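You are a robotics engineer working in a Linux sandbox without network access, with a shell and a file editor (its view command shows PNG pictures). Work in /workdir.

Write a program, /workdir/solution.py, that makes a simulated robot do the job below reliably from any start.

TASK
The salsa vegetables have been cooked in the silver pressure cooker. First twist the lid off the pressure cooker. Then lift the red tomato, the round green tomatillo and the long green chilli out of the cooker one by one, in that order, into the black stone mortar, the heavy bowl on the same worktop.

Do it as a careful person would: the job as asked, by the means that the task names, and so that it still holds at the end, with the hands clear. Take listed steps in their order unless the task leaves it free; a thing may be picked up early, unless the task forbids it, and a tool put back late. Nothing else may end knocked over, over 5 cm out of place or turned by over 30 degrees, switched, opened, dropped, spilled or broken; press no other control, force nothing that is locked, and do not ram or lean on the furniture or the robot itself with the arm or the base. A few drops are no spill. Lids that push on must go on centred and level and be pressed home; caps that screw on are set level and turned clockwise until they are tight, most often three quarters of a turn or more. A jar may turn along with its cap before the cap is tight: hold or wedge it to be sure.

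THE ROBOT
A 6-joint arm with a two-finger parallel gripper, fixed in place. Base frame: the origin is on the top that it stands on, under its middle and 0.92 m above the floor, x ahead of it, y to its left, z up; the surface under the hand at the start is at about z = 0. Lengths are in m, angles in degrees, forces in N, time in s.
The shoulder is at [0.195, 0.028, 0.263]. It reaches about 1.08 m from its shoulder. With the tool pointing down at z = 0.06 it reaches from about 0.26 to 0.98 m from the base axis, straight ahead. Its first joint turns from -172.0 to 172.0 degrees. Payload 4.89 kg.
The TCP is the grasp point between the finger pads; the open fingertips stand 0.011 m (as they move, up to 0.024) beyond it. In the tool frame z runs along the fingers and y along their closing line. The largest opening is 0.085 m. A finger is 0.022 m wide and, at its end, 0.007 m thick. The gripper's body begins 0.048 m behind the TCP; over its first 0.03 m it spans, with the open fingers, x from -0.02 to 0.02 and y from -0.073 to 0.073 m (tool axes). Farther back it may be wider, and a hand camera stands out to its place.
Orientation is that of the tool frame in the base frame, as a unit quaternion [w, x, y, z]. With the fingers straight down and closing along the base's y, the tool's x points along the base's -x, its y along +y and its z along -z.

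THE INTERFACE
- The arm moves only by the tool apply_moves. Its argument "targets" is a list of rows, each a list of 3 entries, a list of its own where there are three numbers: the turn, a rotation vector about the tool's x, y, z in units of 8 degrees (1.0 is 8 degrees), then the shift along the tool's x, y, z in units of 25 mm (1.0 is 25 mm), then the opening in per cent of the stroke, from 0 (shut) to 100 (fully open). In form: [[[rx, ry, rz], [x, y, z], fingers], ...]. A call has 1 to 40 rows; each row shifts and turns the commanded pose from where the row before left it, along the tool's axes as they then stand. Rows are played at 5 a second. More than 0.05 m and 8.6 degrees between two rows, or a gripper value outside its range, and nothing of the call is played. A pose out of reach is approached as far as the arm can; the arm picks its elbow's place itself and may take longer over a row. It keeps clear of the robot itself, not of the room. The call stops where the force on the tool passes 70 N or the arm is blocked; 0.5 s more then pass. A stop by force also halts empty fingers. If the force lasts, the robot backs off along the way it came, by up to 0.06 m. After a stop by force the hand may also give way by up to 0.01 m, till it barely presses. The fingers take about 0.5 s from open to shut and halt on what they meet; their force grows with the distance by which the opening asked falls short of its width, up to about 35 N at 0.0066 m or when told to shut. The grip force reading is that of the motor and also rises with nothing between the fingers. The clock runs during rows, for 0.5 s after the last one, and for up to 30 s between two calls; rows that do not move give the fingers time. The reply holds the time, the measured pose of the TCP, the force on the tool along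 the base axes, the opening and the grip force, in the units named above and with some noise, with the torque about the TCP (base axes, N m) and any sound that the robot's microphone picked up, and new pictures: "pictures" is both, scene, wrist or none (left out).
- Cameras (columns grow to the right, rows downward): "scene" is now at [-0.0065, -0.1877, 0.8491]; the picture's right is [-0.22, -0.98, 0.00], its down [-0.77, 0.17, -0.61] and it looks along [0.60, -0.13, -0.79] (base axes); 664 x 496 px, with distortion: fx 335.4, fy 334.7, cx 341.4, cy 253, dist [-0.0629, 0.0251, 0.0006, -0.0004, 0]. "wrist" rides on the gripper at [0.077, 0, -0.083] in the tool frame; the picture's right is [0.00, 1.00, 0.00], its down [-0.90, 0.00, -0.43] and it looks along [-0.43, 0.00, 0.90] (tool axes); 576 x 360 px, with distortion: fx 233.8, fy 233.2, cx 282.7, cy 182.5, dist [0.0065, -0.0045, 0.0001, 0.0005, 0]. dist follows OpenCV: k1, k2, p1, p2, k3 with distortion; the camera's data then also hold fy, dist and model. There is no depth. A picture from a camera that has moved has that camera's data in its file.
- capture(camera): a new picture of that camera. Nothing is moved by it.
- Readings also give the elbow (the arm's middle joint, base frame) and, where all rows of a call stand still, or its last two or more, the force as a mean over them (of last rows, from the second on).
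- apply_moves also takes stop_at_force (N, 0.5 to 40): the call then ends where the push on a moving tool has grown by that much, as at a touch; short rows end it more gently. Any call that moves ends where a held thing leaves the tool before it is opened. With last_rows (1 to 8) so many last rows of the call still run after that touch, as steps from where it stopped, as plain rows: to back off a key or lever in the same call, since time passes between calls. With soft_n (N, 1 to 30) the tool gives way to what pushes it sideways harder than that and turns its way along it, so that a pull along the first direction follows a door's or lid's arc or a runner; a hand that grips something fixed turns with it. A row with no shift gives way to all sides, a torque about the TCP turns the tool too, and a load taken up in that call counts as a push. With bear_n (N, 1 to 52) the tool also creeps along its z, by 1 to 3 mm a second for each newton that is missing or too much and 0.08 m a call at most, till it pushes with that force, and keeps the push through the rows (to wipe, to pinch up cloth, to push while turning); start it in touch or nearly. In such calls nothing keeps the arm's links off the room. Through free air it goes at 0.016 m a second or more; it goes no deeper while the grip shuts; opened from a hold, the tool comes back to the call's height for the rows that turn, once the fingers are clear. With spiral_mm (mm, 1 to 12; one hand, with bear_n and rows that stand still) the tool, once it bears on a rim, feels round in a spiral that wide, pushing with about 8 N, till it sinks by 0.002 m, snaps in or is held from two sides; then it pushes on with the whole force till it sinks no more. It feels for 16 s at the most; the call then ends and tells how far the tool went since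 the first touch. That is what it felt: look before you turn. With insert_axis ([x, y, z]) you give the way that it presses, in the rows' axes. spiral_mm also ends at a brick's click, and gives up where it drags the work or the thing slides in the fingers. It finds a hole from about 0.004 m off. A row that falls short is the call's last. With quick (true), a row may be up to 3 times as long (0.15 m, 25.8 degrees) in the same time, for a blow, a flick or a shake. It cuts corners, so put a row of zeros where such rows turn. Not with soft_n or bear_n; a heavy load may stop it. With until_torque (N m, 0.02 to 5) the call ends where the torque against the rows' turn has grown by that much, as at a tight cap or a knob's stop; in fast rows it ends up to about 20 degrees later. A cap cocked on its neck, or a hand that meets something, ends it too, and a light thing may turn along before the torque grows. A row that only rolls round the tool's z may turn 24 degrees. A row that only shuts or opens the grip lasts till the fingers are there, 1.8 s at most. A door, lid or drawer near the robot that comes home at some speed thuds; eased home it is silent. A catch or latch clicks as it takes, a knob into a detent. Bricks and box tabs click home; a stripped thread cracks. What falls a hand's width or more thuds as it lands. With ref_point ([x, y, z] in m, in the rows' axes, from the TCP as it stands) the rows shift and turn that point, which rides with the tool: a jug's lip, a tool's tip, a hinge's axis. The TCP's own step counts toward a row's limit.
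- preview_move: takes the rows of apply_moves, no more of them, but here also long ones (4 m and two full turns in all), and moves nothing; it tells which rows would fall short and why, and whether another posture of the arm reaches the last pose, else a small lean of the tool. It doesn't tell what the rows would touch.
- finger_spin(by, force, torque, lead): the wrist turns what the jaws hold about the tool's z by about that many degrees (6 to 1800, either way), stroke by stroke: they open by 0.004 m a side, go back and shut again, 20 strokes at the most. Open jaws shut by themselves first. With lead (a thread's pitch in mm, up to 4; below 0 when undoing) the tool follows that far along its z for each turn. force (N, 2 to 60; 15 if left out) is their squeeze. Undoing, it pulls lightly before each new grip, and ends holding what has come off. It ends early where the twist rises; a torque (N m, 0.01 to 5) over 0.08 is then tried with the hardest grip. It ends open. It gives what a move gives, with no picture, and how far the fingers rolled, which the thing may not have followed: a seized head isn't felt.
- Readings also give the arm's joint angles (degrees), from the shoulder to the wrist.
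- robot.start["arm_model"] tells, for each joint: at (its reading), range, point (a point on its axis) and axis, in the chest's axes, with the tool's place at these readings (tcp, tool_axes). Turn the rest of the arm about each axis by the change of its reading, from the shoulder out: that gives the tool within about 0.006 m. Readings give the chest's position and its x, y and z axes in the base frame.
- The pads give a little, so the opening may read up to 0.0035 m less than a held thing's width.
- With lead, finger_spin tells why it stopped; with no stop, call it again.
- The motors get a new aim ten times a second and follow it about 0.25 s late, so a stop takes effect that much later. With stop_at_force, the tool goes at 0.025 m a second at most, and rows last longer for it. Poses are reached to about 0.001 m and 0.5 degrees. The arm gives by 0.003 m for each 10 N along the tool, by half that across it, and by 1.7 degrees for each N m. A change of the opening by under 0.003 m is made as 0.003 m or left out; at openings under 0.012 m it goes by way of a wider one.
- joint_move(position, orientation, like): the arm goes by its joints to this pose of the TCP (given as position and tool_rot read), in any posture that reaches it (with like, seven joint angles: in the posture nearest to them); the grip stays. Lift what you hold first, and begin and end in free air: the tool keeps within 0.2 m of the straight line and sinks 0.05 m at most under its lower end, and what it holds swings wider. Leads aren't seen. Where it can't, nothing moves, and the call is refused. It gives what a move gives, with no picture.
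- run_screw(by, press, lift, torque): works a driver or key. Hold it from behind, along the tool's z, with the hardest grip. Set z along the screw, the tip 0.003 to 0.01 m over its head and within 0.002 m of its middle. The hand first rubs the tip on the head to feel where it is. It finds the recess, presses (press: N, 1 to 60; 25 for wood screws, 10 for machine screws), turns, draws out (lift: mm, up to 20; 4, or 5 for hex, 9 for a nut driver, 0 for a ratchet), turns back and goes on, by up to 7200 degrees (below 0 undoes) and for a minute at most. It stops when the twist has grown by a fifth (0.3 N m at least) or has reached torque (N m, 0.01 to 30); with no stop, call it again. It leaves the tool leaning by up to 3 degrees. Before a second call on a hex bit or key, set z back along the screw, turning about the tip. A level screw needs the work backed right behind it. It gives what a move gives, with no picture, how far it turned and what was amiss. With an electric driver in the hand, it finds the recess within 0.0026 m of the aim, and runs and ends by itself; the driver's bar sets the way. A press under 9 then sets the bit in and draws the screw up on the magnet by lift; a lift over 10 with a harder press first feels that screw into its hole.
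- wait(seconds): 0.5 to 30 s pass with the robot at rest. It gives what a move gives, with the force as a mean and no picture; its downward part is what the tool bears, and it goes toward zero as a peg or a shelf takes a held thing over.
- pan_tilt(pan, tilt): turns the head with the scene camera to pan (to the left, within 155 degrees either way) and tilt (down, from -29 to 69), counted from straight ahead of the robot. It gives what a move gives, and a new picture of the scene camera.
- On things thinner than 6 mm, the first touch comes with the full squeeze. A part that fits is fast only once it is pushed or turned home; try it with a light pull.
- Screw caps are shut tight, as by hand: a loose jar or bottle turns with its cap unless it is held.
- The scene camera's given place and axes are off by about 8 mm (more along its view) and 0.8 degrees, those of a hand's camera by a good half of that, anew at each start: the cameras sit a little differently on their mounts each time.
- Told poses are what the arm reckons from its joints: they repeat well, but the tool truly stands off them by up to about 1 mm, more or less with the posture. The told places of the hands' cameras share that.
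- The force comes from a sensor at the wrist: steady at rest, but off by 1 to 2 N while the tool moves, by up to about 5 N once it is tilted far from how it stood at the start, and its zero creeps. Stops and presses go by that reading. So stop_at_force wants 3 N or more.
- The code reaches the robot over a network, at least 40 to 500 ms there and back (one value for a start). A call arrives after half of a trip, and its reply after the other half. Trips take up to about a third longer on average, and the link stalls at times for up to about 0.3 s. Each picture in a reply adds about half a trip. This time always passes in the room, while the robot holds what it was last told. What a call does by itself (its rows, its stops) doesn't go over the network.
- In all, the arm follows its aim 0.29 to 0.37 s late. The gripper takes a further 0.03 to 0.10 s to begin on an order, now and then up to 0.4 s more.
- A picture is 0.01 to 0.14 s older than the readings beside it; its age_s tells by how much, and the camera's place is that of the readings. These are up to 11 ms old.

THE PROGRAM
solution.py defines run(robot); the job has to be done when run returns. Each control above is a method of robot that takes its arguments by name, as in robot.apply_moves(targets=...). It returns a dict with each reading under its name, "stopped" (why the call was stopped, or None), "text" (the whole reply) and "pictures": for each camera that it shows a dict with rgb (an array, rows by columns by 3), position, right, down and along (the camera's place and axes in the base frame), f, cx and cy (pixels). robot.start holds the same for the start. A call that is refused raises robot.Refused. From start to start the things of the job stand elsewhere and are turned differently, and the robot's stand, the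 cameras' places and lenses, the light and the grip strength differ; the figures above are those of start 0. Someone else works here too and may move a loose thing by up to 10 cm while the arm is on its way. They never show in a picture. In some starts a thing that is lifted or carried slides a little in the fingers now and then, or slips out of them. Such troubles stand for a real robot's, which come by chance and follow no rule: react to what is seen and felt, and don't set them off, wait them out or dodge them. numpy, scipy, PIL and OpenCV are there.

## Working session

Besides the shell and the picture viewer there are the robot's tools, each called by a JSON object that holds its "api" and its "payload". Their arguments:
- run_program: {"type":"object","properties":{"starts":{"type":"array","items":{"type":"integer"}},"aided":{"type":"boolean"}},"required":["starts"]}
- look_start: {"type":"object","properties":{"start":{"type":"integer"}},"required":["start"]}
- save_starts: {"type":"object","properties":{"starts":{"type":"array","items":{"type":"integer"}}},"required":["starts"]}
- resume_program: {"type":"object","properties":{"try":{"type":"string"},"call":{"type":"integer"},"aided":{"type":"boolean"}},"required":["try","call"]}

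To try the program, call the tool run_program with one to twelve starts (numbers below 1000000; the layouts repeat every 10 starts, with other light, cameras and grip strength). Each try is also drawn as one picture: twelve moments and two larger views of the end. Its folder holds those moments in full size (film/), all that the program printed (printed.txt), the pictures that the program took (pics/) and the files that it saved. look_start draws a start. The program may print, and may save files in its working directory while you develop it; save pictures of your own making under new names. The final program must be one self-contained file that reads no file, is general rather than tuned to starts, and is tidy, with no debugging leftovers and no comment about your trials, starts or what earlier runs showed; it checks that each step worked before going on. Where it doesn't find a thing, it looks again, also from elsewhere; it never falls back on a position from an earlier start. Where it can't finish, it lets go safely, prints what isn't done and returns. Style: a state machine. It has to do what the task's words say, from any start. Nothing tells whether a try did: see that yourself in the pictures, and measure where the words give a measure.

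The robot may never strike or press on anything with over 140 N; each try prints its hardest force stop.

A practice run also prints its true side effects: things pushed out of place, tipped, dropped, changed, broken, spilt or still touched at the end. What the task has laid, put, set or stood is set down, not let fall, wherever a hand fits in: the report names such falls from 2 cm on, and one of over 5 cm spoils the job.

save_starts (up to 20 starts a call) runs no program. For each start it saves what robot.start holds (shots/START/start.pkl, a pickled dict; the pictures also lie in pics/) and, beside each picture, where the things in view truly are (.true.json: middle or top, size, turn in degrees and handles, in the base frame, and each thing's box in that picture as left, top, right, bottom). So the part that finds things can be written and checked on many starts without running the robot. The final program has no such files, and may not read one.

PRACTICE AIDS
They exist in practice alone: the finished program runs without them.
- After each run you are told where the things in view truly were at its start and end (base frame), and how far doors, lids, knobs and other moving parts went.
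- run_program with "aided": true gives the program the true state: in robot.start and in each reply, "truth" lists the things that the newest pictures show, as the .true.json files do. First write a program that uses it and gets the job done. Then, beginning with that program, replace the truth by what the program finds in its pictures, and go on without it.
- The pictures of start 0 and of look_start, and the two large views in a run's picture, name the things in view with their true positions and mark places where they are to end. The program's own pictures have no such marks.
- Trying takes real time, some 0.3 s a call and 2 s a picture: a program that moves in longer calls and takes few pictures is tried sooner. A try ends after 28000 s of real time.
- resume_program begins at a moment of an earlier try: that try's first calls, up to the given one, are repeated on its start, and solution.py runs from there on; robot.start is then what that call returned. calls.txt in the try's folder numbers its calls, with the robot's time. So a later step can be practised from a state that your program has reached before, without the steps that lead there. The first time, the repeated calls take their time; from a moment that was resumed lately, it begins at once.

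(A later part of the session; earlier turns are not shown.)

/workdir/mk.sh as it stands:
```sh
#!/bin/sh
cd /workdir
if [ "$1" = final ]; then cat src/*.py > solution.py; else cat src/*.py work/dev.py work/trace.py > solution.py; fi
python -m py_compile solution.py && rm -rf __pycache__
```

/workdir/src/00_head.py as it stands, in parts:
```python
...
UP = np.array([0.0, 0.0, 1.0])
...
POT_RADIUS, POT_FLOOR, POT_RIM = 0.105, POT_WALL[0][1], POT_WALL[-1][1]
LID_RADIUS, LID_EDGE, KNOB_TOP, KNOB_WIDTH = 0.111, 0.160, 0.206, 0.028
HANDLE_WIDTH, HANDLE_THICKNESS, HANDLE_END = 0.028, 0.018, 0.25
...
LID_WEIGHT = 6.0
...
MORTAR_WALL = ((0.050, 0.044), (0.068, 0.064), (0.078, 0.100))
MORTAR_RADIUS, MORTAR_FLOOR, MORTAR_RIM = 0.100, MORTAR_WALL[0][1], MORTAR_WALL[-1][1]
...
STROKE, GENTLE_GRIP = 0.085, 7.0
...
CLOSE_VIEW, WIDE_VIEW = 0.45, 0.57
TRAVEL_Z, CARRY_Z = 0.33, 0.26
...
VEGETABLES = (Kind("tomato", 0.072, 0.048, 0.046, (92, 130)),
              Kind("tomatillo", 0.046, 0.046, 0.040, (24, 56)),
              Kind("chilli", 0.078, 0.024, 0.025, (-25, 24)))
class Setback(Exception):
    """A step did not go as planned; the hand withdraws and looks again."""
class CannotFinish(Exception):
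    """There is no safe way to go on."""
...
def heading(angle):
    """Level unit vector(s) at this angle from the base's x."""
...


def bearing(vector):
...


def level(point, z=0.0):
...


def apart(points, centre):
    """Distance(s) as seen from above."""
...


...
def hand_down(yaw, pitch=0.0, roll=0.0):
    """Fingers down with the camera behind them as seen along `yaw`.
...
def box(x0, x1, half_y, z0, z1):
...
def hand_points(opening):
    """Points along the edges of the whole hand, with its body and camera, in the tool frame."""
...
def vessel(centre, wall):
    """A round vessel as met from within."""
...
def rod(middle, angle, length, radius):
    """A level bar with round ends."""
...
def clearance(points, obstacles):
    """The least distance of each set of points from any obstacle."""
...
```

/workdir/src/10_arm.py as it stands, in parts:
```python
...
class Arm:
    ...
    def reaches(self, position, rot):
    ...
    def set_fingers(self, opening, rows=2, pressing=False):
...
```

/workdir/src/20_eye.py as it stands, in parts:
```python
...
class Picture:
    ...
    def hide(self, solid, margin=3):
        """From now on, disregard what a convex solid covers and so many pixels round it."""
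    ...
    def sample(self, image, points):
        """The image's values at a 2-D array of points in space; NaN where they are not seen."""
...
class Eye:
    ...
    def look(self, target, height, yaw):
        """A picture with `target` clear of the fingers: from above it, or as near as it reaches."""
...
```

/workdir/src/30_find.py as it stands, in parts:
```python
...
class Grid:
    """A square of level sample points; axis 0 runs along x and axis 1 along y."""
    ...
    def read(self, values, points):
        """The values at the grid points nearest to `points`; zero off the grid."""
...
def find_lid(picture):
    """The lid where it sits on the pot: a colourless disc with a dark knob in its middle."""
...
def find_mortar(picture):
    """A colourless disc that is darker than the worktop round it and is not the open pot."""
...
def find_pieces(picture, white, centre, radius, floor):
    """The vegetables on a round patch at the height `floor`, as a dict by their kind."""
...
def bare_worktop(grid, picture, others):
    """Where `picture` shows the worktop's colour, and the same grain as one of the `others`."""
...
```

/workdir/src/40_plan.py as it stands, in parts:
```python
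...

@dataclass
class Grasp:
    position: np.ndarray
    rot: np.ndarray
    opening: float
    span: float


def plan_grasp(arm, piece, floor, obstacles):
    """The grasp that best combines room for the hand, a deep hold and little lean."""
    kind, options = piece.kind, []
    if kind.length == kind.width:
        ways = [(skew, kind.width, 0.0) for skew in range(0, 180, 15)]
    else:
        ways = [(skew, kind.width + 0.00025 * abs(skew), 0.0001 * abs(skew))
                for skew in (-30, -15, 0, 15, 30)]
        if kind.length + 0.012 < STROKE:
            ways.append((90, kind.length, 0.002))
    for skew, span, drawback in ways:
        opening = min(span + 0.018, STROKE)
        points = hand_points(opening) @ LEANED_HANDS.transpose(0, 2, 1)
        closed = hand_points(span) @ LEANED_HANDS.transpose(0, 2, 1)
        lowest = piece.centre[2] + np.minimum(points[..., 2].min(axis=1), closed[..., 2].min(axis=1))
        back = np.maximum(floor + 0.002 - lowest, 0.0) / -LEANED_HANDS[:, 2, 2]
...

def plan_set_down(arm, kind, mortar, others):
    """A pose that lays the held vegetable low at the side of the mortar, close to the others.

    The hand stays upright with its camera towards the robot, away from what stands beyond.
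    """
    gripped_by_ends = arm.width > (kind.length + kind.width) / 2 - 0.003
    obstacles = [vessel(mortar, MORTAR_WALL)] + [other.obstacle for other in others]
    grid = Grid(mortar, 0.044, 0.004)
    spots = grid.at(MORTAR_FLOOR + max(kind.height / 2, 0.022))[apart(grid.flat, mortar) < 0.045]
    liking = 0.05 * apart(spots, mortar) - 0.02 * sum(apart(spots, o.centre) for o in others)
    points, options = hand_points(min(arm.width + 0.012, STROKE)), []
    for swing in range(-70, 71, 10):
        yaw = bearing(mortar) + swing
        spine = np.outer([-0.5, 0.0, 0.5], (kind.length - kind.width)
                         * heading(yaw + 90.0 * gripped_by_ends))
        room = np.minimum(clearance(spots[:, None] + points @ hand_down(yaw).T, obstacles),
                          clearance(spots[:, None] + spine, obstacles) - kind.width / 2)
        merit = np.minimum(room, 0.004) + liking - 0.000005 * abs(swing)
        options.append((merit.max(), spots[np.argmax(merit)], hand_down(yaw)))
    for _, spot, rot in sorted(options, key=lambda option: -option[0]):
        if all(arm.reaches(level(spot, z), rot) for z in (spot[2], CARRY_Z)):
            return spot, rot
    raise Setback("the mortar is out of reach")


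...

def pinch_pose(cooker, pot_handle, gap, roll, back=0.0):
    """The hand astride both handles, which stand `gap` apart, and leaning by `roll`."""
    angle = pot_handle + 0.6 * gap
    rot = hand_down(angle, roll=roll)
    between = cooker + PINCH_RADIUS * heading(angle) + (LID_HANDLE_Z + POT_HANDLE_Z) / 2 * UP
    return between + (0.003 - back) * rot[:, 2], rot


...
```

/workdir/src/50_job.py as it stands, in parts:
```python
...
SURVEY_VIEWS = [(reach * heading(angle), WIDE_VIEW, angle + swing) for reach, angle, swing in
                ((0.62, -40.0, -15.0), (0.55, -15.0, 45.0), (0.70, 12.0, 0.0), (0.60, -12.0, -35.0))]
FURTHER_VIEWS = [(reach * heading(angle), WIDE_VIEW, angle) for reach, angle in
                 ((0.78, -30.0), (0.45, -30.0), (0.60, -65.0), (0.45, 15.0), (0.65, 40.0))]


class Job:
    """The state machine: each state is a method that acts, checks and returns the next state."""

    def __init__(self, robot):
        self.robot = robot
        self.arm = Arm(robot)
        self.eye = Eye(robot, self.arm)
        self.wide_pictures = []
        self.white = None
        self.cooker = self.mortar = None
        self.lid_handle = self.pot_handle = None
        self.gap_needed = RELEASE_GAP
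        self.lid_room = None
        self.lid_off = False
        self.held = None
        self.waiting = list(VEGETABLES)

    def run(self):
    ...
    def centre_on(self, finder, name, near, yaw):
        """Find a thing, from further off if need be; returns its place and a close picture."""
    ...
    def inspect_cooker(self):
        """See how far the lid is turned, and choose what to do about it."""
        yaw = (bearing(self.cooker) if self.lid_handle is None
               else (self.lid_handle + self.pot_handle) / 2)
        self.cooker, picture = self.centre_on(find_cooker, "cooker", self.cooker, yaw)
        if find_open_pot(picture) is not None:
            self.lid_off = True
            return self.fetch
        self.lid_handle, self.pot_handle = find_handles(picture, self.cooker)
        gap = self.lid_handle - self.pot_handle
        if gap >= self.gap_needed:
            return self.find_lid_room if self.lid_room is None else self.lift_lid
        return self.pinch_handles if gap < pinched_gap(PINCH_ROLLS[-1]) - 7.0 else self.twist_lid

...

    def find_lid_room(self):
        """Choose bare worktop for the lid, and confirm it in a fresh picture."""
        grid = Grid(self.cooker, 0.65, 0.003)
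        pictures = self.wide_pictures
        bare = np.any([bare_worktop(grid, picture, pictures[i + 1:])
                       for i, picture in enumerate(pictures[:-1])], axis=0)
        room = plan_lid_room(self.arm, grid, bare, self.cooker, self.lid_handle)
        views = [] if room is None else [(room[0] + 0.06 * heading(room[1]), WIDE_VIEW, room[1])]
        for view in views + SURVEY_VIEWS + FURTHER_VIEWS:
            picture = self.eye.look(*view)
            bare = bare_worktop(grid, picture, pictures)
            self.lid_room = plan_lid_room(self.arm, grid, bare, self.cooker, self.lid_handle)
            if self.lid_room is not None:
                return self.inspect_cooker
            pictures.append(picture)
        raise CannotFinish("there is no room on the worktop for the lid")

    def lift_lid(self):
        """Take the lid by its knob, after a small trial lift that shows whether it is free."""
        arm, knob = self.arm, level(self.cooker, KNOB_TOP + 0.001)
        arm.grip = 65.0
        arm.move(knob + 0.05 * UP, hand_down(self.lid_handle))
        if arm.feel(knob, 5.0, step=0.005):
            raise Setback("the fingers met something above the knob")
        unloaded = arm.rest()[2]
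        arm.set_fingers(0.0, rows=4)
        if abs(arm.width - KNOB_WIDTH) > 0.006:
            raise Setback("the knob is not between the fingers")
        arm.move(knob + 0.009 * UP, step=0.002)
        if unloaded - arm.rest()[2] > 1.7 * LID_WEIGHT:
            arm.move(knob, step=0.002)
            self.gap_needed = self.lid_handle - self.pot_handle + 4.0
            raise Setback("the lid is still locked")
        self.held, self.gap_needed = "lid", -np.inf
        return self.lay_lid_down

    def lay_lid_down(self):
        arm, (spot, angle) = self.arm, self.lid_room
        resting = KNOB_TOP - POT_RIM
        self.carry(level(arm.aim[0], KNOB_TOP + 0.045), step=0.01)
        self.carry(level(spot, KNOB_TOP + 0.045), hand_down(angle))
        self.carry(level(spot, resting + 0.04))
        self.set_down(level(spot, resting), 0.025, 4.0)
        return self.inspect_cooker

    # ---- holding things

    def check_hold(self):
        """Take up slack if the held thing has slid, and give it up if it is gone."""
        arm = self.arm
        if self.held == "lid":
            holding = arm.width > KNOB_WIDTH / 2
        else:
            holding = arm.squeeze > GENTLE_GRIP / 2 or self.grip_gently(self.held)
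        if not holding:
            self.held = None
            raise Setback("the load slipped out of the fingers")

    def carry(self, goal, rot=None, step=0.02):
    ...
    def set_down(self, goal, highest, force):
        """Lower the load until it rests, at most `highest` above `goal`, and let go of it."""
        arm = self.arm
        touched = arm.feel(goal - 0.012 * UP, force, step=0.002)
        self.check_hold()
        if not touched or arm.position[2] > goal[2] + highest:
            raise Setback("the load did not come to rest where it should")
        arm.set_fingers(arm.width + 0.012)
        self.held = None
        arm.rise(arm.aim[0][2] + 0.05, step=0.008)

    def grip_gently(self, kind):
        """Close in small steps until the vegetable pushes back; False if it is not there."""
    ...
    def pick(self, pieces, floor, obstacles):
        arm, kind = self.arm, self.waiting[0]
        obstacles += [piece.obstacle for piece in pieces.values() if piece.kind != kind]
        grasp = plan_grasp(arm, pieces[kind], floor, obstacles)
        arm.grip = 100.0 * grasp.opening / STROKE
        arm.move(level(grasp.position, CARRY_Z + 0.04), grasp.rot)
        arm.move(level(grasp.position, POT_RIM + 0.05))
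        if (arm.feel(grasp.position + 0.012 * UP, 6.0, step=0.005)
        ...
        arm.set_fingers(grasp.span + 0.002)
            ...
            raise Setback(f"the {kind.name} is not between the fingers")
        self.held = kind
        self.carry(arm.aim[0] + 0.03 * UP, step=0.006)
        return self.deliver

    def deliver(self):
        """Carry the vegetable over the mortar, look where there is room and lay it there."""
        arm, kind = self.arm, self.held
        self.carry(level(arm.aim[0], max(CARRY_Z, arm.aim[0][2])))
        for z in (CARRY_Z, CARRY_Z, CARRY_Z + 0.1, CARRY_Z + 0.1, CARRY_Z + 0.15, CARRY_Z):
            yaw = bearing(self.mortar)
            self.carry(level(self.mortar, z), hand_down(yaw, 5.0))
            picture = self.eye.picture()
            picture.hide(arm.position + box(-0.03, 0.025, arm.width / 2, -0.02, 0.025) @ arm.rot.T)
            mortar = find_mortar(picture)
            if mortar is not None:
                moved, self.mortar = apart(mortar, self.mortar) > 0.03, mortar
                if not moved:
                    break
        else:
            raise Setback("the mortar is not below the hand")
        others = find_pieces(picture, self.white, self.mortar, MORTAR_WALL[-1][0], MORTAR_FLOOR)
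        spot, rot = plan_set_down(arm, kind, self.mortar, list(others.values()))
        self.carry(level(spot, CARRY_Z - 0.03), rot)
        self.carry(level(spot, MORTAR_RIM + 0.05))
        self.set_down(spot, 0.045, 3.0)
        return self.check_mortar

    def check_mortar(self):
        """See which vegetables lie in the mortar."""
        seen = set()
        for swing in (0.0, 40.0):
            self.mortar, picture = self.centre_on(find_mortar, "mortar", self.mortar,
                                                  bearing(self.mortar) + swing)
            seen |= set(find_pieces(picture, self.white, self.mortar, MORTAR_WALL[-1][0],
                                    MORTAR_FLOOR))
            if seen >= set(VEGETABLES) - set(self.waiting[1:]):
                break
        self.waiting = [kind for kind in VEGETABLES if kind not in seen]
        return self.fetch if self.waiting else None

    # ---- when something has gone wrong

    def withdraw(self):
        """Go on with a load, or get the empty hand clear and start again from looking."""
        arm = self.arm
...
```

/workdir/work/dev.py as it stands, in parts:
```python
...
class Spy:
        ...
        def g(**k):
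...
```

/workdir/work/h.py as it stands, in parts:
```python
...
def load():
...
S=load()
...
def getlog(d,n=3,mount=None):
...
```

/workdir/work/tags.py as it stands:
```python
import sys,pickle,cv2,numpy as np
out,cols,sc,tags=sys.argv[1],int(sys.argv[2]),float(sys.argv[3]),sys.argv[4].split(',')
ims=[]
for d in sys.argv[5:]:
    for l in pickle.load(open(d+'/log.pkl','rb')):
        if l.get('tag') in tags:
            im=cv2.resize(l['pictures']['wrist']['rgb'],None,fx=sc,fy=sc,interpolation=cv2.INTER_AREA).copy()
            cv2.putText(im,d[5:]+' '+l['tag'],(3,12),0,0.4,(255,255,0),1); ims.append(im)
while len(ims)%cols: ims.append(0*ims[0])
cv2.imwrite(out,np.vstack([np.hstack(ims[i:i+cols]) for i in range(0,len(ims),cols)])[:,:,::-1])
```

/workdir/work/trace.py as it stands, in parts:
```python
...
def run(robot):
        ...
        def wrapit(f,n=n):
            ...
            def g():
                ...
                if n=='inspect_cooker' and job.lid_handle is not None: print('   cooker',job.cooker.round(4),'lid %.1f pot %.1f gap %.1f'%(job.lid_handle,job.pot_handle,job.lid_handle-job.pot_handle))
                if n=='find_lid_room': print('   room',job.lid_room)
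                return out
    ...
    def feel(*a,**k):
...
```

```bash
cd /workdir && head -32 runs/023_start3/printed.txt; echo; head -48 runs/023_start2/printed.txt; python work/tags.py work/g2.png 4 0.75 survey,find_lid_room,deliver,check_mortar runs/023_start2
```

```text
> survey 0.0
> inspect_cooker 16.4
   cooker [ 0.483  -0.4381  0.    ] lid -45.0 pot -45.0 gap 0.0
> pinch_handles 21.5
   feel False 30.1 [0.5807, -0.5373, 0.145] [0.5, 0.5, 0.6] 0.072 0.1
> inspect_cooker 42.3
   cooker [ 0.4848 -0.4324  0.    ] lid -27.2 pot -49.0 gap 21.8
> twist_lid 44.2
   feel False 50.5 [0.4844, -0.4314, 0.1995] [0.1, -0.5, -0.3] 0.0848 0.1
   feel True 52.9 [0.4842, -0.4311, 0.1892] [0.2, -0.7, 0.9] 0.0852 0.3
   STOP stopped in row 6: the held thing left the tool; the commanded pose is 
> inspect_cooker 62.3
   cooker [ 0.4843 -0.4326  0.    ] lid -4.4 pot -48.8 gap 44.4
> find_lid_room 67.4
   room (array([ 0.72133867, -0.30359346,  0.        ]), -4.399999999999996)
> inspect_cooker 71.6
   cooker [ 0.4843 -0.4323  0.    ] lid -4.6 pot -48.8 gap 44.2
> lift_lid 75.3
   feel False 80.8 [0.4843, -0.4323, 0.2073] [-0.4, -0.1, 0.1] 0.0549 0.1
> lay_lid_down 87.0
   STOP stopped in row 4: the held thing left the tool; the commanded pose is 
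Setback in 'lay_lid_down': the load slipped out of the fingers.
> withdraw 88.7
> inspect_cooker 91.4
   cooker [ 0.4842 -0.4327  0.    ] lid -4.6 pot -48.8 gap 44.2
> lift_lid 95.1
   feel False 100.6 [0.4835, -0.4329, 0.2069] [0.4, -0.2, 0.1] 0.0553 0.0
> lay_lid_down 107.1
   feel True 116.0 [0.7212, -0.3038, 0.0993] [-1.4, 0.6, -1.3] 0.0279 37.8
Setback in 'lay_lid_down': the load did not come to rest where it should.
> withdraw 116.0
> lay_lid_down 116.0

> survey 0.0
> inspect_cooker 14.1
   cooker [ 0.5176 -0.4743  0.    ] lid -45.0 pot -45.0 gap 0.0
> pinch_handles 19.1
   feel False 27.0 [0.6156, -0.5732, 0.1446] [0.0, 0.4, 0.0] 0.0722 0.0
> inspect_cooker 38.4
   cooker [ 0.5165 -0.4757  0.    ] lid -25.0 pot -44.4 gap 19.4
> twist_lid 40.1
   feel False 46.2 [0.5162, -0.475, 0.1984] [-0.1, -0.2, 0.4] 0.085 0.0
   feel True 48.3 [0.5163, -0.4755, 0.1891] [0.0, -0.5, 0.9] 0.085 0.0
> inspect_cooker 57.5
   cooker [ 0.5171 -0.476   0.    ] lid 2.6 pot -44.4 gap 47.0
> find_lid_room 62.3
   room (array([ 0.57406846, -0.21495258,  0.        ]), 2.600000000000004)
> inspect_cooker 66.2
   cooker [ 0.5173 -0.4759  0.    ] lid 2.4 pot -44.4 gap 46.8
> lift_lid 69.7
   feel False 74.8 [0.5178, -0.4756, 0.2082] [0.2, -0.1, 0.4] 0.0554 0.2
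> lay_lid_down 80.7
   feel True 92.7 [0.5734, -0.2148, 0.0607] [-0.4, -0.1, -4.5] 0.0281 27.7
> inspect_cooker 96.2
   cooker [ 0.517  -0.4742  0.    ] lid 2.4 pot -44.4 gap 46.8
> fetch 101.5
    plan_grasp ('tomato', [0.4838, -0.4456, 0.029], 49, [0.4838, -0.4456, 0.029], [[7.0, 8.0, -0.0], 139.0], 0.085, 0.0084)
   feel False 118.5 [0.4856, -0.4467, 0.0405] [-0.6, 0.3, 0.0] 0.085 0.0
   feel False 120.4 [0.4838, -0.4454, 0.03] [-0.6, 0.5, 0.3] 0.085 0.1
   grip True 125.0 [0.4841, -0.4456, 0.0308] [-1.1, 1.0, 4.7] 0.0675 8.5
> deliver 126.7
    plan_set_down ([0.0, 0.0, 0.067], 5, [])
   feel True 149.7 [0.8398, 0.0715, 0.0726] [-0.4, 0.3, 0.6] 0.0667 6.7
> check_mortar 153.2
> fetch 156.8
    plan_grasp ('tomatillo', [0.5194, -0.4805, 0.026], 103, [0.5197, -0.4808, 0.0304], [[4.0, 3.0, -0.0], -47.0], 0.064, 0.0122)
   feel False 173.1 [0.5184, -0.4808, 0.0434] [-0.1, -0.1, 0.4] 0.064 0.0
   feel False 174.9 [0.5184, -0.4809, 0.0312] [-0.3, -0.1, 0.3] 0.064 0.0
   grip True 179.6 [0.5184, -0.4809, 0.0317] [-0.2, 0.0, 1.2] 0.0429 12.1
> deliver 181.2
    plan_set_down ([-0.04, 0.004, 0.066], -5, ['tomato'])
   feel True 203.0 [0.7986, 0.0756, 0.071] [-0.1, 0.1, 0.9] 0.0425 11.3
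> check_mortar 206.6
> fetch 210.3
    plan_grasp ('chilli', [0.5467, -0.5109, 0.0185], 57, [0.5426, -0.5083, 0.0366], [[-8.0, -13.0, 0.0], -123.0], 0.041999999999999996, 0.008)
   feel False 228.5 [0.5404, -0.5074, 0.049] [0.4, -1.0, 0.9] 0.0421 0.0
   feel False 230.6 [0.5431, -0.5084, 0.0374] [0.6, -0.9, 0.7] 0.0421 0.1
   grip True 234.2 [0.5431, -0.5085, 0.0376] [0.5, -0.7, 1.3] 0.0226 7.5
> deliver 235.8
    plan_set_down ([0.0, 0.028, 0.066], -55, ['tomato', 'tomatillo'])
   feel True 254.0 [0.8395, 0.0991, 0.1271] [-0.6, 0.1, 0.3] 0.0215 6.2
```

View /workdir/work/g2.png

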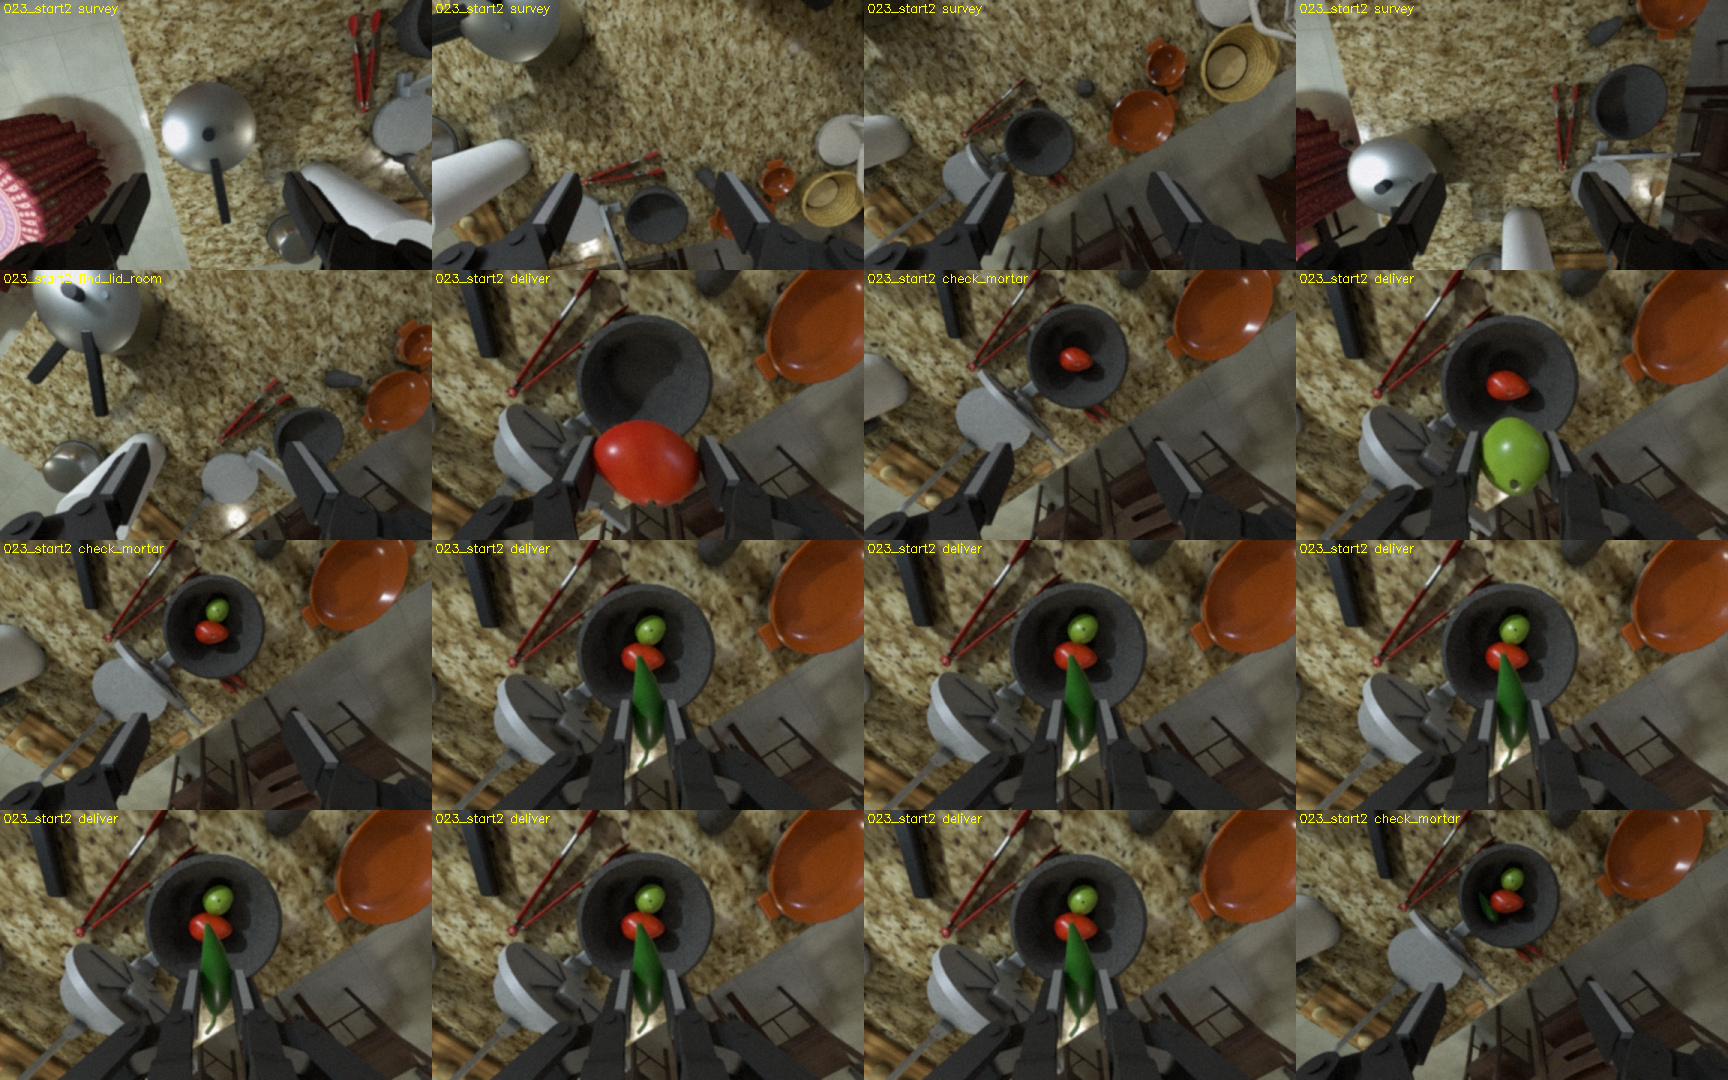

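View /workdir/runs/023_start3/film.png

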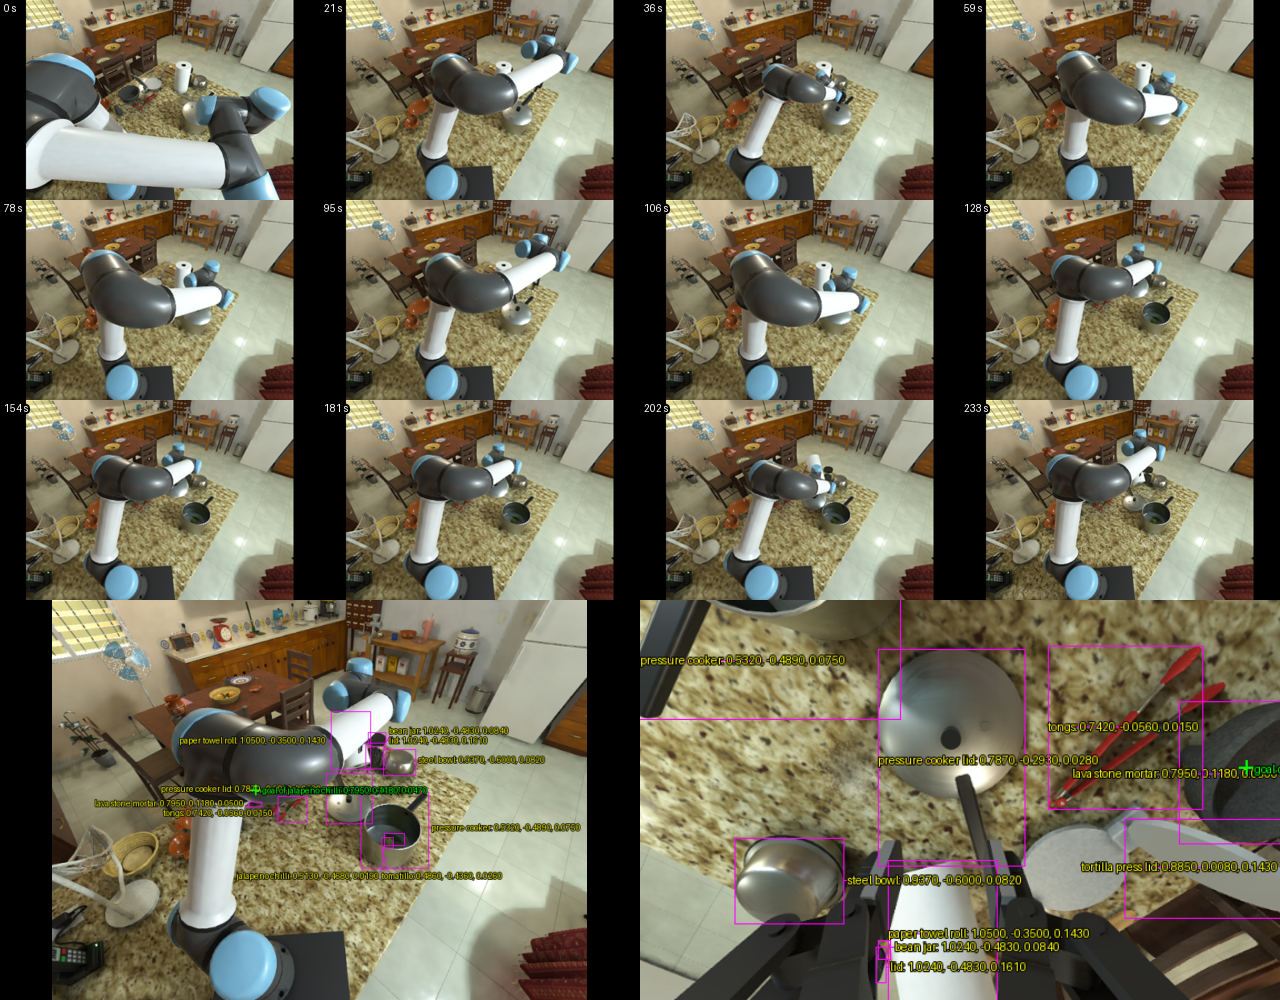

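```bash
cd /workdir && cat > work/t7.py <<'EOF'
from h import *
rows=[]
for d in sys.argv[1:]:
    log,m=getlog(d,mount=pickle.load(open(d+'/mount.pkl','rb')))
    wide=[l['pic'] for l in log if l['tag']=='survey']; fresh=[l['pic'] for l in log if l['tag']=='find_lid_room'][0]
    c=S.find_lid(wide[0]); g=S.Grid(c,0.65,0.003); t=time.time()
    un=np.any([S.bare_worktop(g,p,wide[i+1:]) for i,p in enumerate(wide[:-1])],axis=0); fr=S.bare_worktop(g,fresh,wide); print(time.time()-t)
    def ov(p,b):
        im=np.nan_to_num(p.sample(p.rgb.astype(np.float32),g.flat)); im[~b]=im[~b]*0.5+[0,0,110]; return im[::-1,::-1].astype(np.uint8)
    rows.append(np.hstack([ov(wide[3],un),ov(wide[0],un),ov(fresh,fr)]))
cv2.imwrite('work/g.png',np.vstack(rows)[:,:,::-1])
EOF
python work/t7.py runs/023_start2 runs/023_start3
```

```text
0.4412956237792969
0.3345317840576172
```

View /workdir/work/g.png

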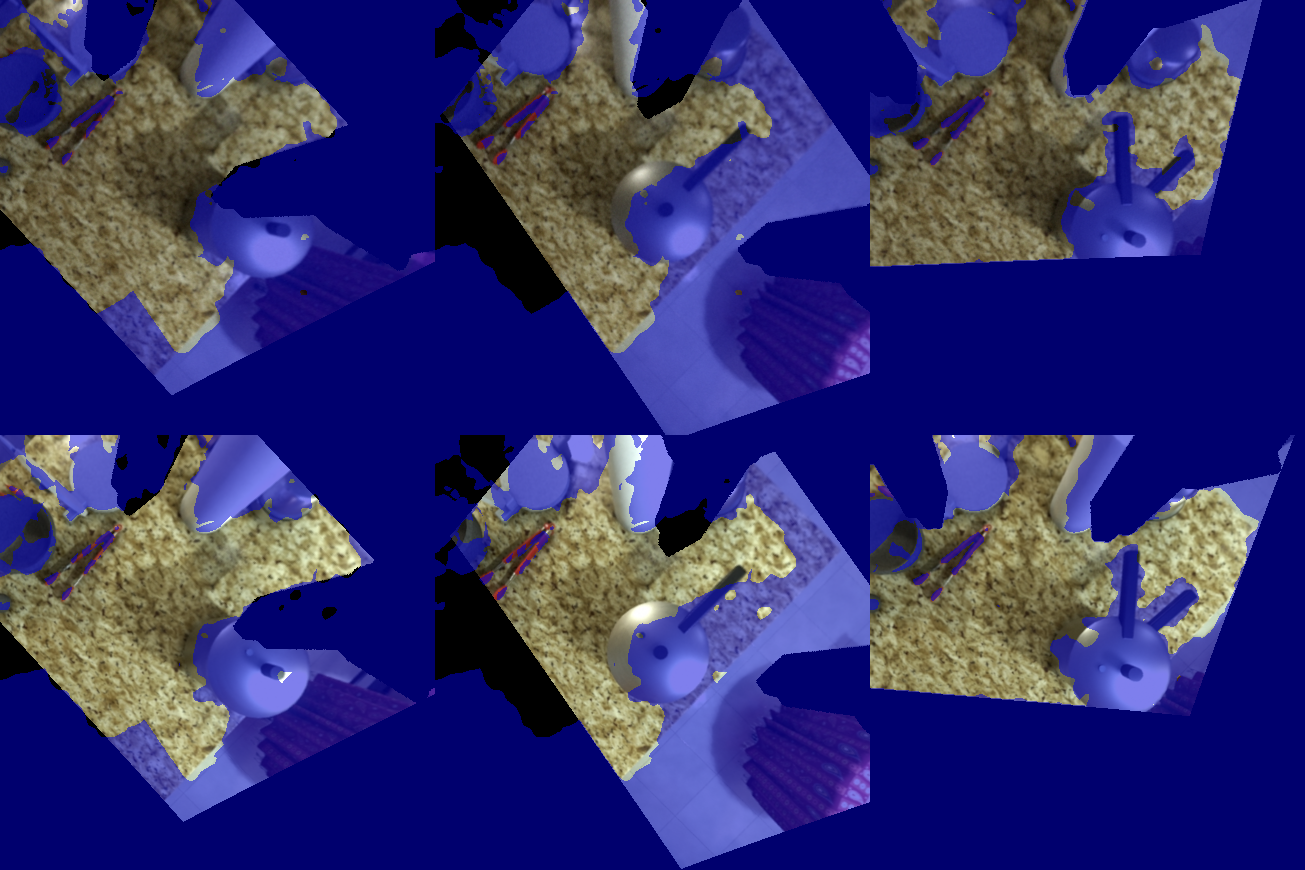

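```bash
cd /workdir && python - <<'EOF'
s=open('src/40_plan.py').read()
a=s.index('def plan_set_down'); b=s.index('def pinch_pose')
s=s[:a]+'''def plan_set_down(arm, load, mortar, others):
    """The lowest pose that lays the load at the side of the mortar, close to the others.

    The hand stays upright with its camera towards the robot, away from what stands beyond.
    """
    obstacles = [vessel(mortar, MORTAR_WALL)] + [other.obstacle for other in others]
    spots = Grid(mortar, 0.048, 0.006).flat
    spots = spots[apart(spots, mortar) < 0.05]
    liking = 0.08 * apart(spots, mortar) - 0.02 * sum(apart(spots, o.centre) for o in others)
    hand = hand_points(min(arm.width + 0.010, STROKE))
    hand = hand[hand[:, 2] > -0.07]
    yaws = [yaw for yaw in bearing(mortar) + np.arange(-70.0, 71.0, 10.0)
            if all(arm.reaches(level(mortar, z), hand_down(yaw)) for z in (MORTAR_FLOOR, CARRY_Z))]
    if not yaws:
        raise Setback("the mortar is out of reach")
    for z in load.tcp_height(MORTAR_FLOOR) + np.arange(0.003, 0.05, 0.005):
        options = []
        for yaw in yaws:
            tcps, rot = spots[:, None] + z * UP, hand_down(yaw)
            room = np.minimum(clearance(tcps + hand @ rot.T, obstacles),
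                              clearance(tcps + load.spine @ rot.T, obstacles) - load.kind.width / 2)
            merit = np.minimum(room, 0.003) + liking * (room > 0.0)
            best = np.argmax(merit)
            options.append((merit[best], room[best], tcps[best, 0], rot))
        _, room, position, rot = max(options, key=lambda option: option[0])
        if room > 0.0:
            break
    return position, rot


def plan_lid_rooms(arm, grid, bare, passable, cooker, handle):
    """Up to three places for the lid, as (place, handle direction), nearby and roomy ones first.

    The lid must land on `bare` worktop and cross only what is `passable` on its way.
    """
    def margins(mask):
        return ndimage.distance_transform_edt(np.pad(mask, 1))[1:-1, 1:-1] * grid.step

    def margin(distances, spots, angle):
        bar = np.outer(np.linspace(LID_RADIUS, HANDLE_END, 6), heading(angle))
        return np.minimum(grid.read(distances, spots) - LID_RADIUS,
                          grid.read(distances, spots[:, None] + bar).min(axis=1) - HANDLE_WIDTH / 2)

    landing, crossing = margins(bare), margins(passable)
    spots = grid.flat[::4, ::4].reshape(-1, 3)
    spots = spots[(grid.read(landing, spots) > LID_RADIUS)
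                  & (apart(spots, cooker) > POT_RADIUS + LID_RADIUS + 0.05)]
    options, rooms = [], []
    for swing in range(-90, 91, 15):
        spare = np.min([margin(landing, spots, handle + swing)]
                       + [margin(crossing, cooker + k * (spots - cooker), handle + k * swing)
                          for k in np.arange(0.2, 1.0, 0.1)], axis=0)
        cost = apart(spots, cooker) + 0.001 * abs(swing) - 3.0 * np.minimum(spare, 0.06)
        options += [(cost[i], spots[i], handle + swing) for i in np.flatnonzero(spare > 0.025)]
    for _, spot, angle in sorted(options, key=lambda option: option[0]):
        if (len(rooms) < 3 and all(apart(spot, other) > 0.07 for other, _ in rooms)
                and all(arm.reaches(level(spot, z), hand_down(angle)) for z in (0.04, TRAVEL_Z))):
            rooms.append((spot, angle))
    return rooms


'''+s[b:]
s=s.replace('''def plan_grasp(''','''@dataclass
class Load:
    """A vegetable in the fingers: how far beyond the TCP its middle is, and how it is turned."""
    kind: Kind
    depth: float
    by_ends: bool

    @property
    def spine(self):
        """Points along its axis in the tool frame."""
        axis = heading(90.0 * self.by_ends) * (self.kind.length - self.kind.width)
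        return self.depth * UP + np.outer([-0.5, 0.0, 0.5], axis)

    @property
    def outline(self):
        half = self.kind.width / 2
        return (self.spine[:, None] + box(-half, half, half, -half, half) * 0.8).reshape(-1, 3)

    def tcp_height(self, floor):
        return floor + self.kind.height / 2 + self.depth


def plan_grasp(''')
open('src/40_plan.py','w').write(s)

s=open('src/50_job.py').read()
a=s.index('    def find_lid_room'); b=s.index('    def lift_lid')
s=s[:a]+'''    def find_lid_room(self):
        """Choose bare worktop for the lid, and confirm it in a fresh picture."""
        grid, pictures = Grid(self.cooker, 0.65, 0.003), self.wide_pictures
        bare = np.any([bare_worktop(grid, picture, pictures[i + 1:])
                       for i, picture in enumerate(pictures[:-1])], axis=0)
        passable = bare | (apart(grid.flat, self.cooker) < LID_RADIUS + 0.07)
        for angle in (self.pot_handle, self.lid_handle):
            handle = rod(self.cooker + HANDLE_END / 2 * heading(angle), angle, HANDLE_END, 0.0)
            passable |= handle(grid.flat) < 0.06

        def rooms(bare):
            return plan_lid_rooms(self.arm, grid, bare, passable, self.cooker, self.lid_handle)

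        views = [(spot + 0.05 * heading(angle), WIDE_VIEW, angle) for spot, angle in rooms(bare)]
        for view in views + SURVEY_VIEWS + FURTHER_VIEWS:
            picture = self.eye.look(*view)
            bare = bare_worktop(grid, picture, pictures)
            passable |= bare
            self.lid_rooms = rooms(bare)
            if self.lid_rooms:
                return self.inspect_cooker
            pictures.append(picture)
        raise CannotFinish("there is no room on the worktop for the lid")

'''+s[b:]
s=s.replace("self.lid_room = None","self.lid_rooms = []").replace("return self.find_lid_room if self.lid_room is None else self.lift_lid","return self.lift_lid if self.lid_rooms else self.find_lid_room")
a=s.index('    def lay_lid_down'); b=s.index('    # ---- holding things')
s=s[:a]+'''    def lay_lid_down(self):
        """Carry the lid to the first of its places; a further try takes the next one."""
        spot, angle = self.lid_rooms[0]
        resting = KNOB_TOP - POT_RIM
        self.carry(level(self.arm.aim[0], KNOB_TOP + 0.045), step=0.01)
        self.carry(level(spot, KNOB_TOP + 0.045), hand_down(angle))
        self.lid_rooms.append(self.lid_rooms.pop(0))
        self.set_down(level(spot, resting), 0.025, LID_WEIGHT + 2.0)
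        return self.inspect_cooker

'''+s[b:]
s=s.replace('self.held, self.gap_needed = "lid", -np.inf','self.held, self.gap_needed = LID, -np.inf').replace('self.held == "lid"','self.held is LID')
s=s.replace("self.grip_gently(self.held)","self.grip_gently(self.held.kind)")
s=s.replace('''        touched = arm.feel(goal - 0.012 * UP, force, step=0.002)
''','''        touched = (arm.feel(goal + (highest + 0.005) * UP, force + 2.0, step=0.005)
                   or arm.feel(goal - 0.012 * UP, force, step=0.002))
''').replace("arm.set_fingers(arm.width + 0.012)\n        self.held = None","arm.set_fingers(arm.width + 0.010)\n        self.held = None")
s=s.replace('''        self.held = kind
''','''        self.held = Load(kind, float(np.linalg.norm(arm.position - pieces[kind].centre)),
                         by_ends=arm.width > (kind.length + kind.width) / 2)
''')
a=s.index('    def deliver'); b=s.index('    # ---- when something')
s=s[:a]+'''    def deliver(self):
        """Carry the vegetable over the mortar, look where there is room and lay it there."""
        arm, load = self.arm, self.held
        self.carry(level(arm.aim[0], max(CARRY_Z, arm.aim[0][2])))
        for z in (CARRY_Z, CARRY_Z, CARRY_Z + 0.1, CARRY_Z + 0.1, CARRY_Z + 0.15, CARRY_Z):
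            yaw = bearing(self.mortar)
            self.carry(level(self.mortar, z) + 0.015 * heading(yaw), hand_down(yaw))
            picture = self.eye.picture()
            picture.hide(arm.position + load.outline @ arm.rot.T)
            mortar = find_mortar(picture)
            if mortar is not None:
                shift, self.mortar = apart(mortar, self.mortar), mortar
                if shift < 0.01:
                    break
                self.in_mortar = {}
        else:
            raise Setback("the mortar is not below the hand")
        others = {**self.pieces_in_mortar(picture), **self.in_mortar}
        others.pop(load.kind, None)
        spot, rot = plan_set_down(arm, load, self.mortar, list(others.values()))
        self.carry(level(spot, CARRY_Z - 0.03), rot)
        self.carry(level(spot, load.tcp_height(MORTAR_RIM + 0.03)))
        self.set_down(level(spot, load.tcp_height(MORTAR_FLOOR)), 0.049, 3.0)
        return self.check_mortar

    def pieces_in_mortar(self, picture):
        return find_pieces(picture, self.white, self.mortar, MORTAR_RADIUS, MORTAR_FLOOR)

    def check_mortar(self):
        """See which vegetables lie in the mortar."""
        self.in_mortar = {}
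        for swing in (0.0, 40.0):
            self.mortar, picture = self.centre_on(find_mortar, "mortar", self.mortar,
                                                  bearing(self.mortar) + swing)
            self.in_mortar.update(self.pieces_in_mortar(picture))
            if all(kind in self.in_mortar or kind in self.waiting[1:] for kind in VEGETABLES):
                break
        self.waiting = [kind for kind in VEGETABLES if kind not in self.in_mortar]
        return self.fetch if self.waiting else None

'''+s[b:]
s=s.replace("        self.waiting = list(VEGETABLES)\n","        self.waiting, self.in_mortar = list(VEGETABLES), {}\n")
s=s.replace('''

class Job:''','''LID = object()


class Job:''',1).replace("(0.65, 40.0))]\nLID","(0.65, 40.0))]\n\n# Stands for the lid as the thing in the hand.\nLID")
open('src/50_job.py','w').write(s)
s=open('work/trace.py').read().replace("job.lid_room)","[(p.round(3).tolist(),round(a)) for p,a in job.lid_rooms])")
open('work/trace.py','w').write(s)
EOF
sed -n 1,16p src/50_job.py; ./mk.sh
```

```text
# ---------------------------------------------------------------- the job

# Wide views as (target, camera height, yaw). The yaws vary for the sake of the calibration.
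SURVEY_VIEWS = [(reach * heading(angle), WIDE_VIEW, angle + swing) for reach, angle, swing in
                ((0.62, -40.0, -15.0), (0.55, -15.0, 45.0), (0.70, 12.0, 0.0), (0.60, -12.0, -35.0))]
FURTHER_VIEWS = [(reach * heading(angle), WIDE_VIEW, angle) for reach, angle in
                 ((0.78, -30.0), (0.45, -30.0), (0.60, -65.0), (0.45, 15.0), (0.65, 40.0))]

# Stands for the lid as the thing in the hand.
LID = object()


class Job:
    """The state machine: each state is a method that acts, checks and returns the next state."""

    def __init__(self, robot):
```

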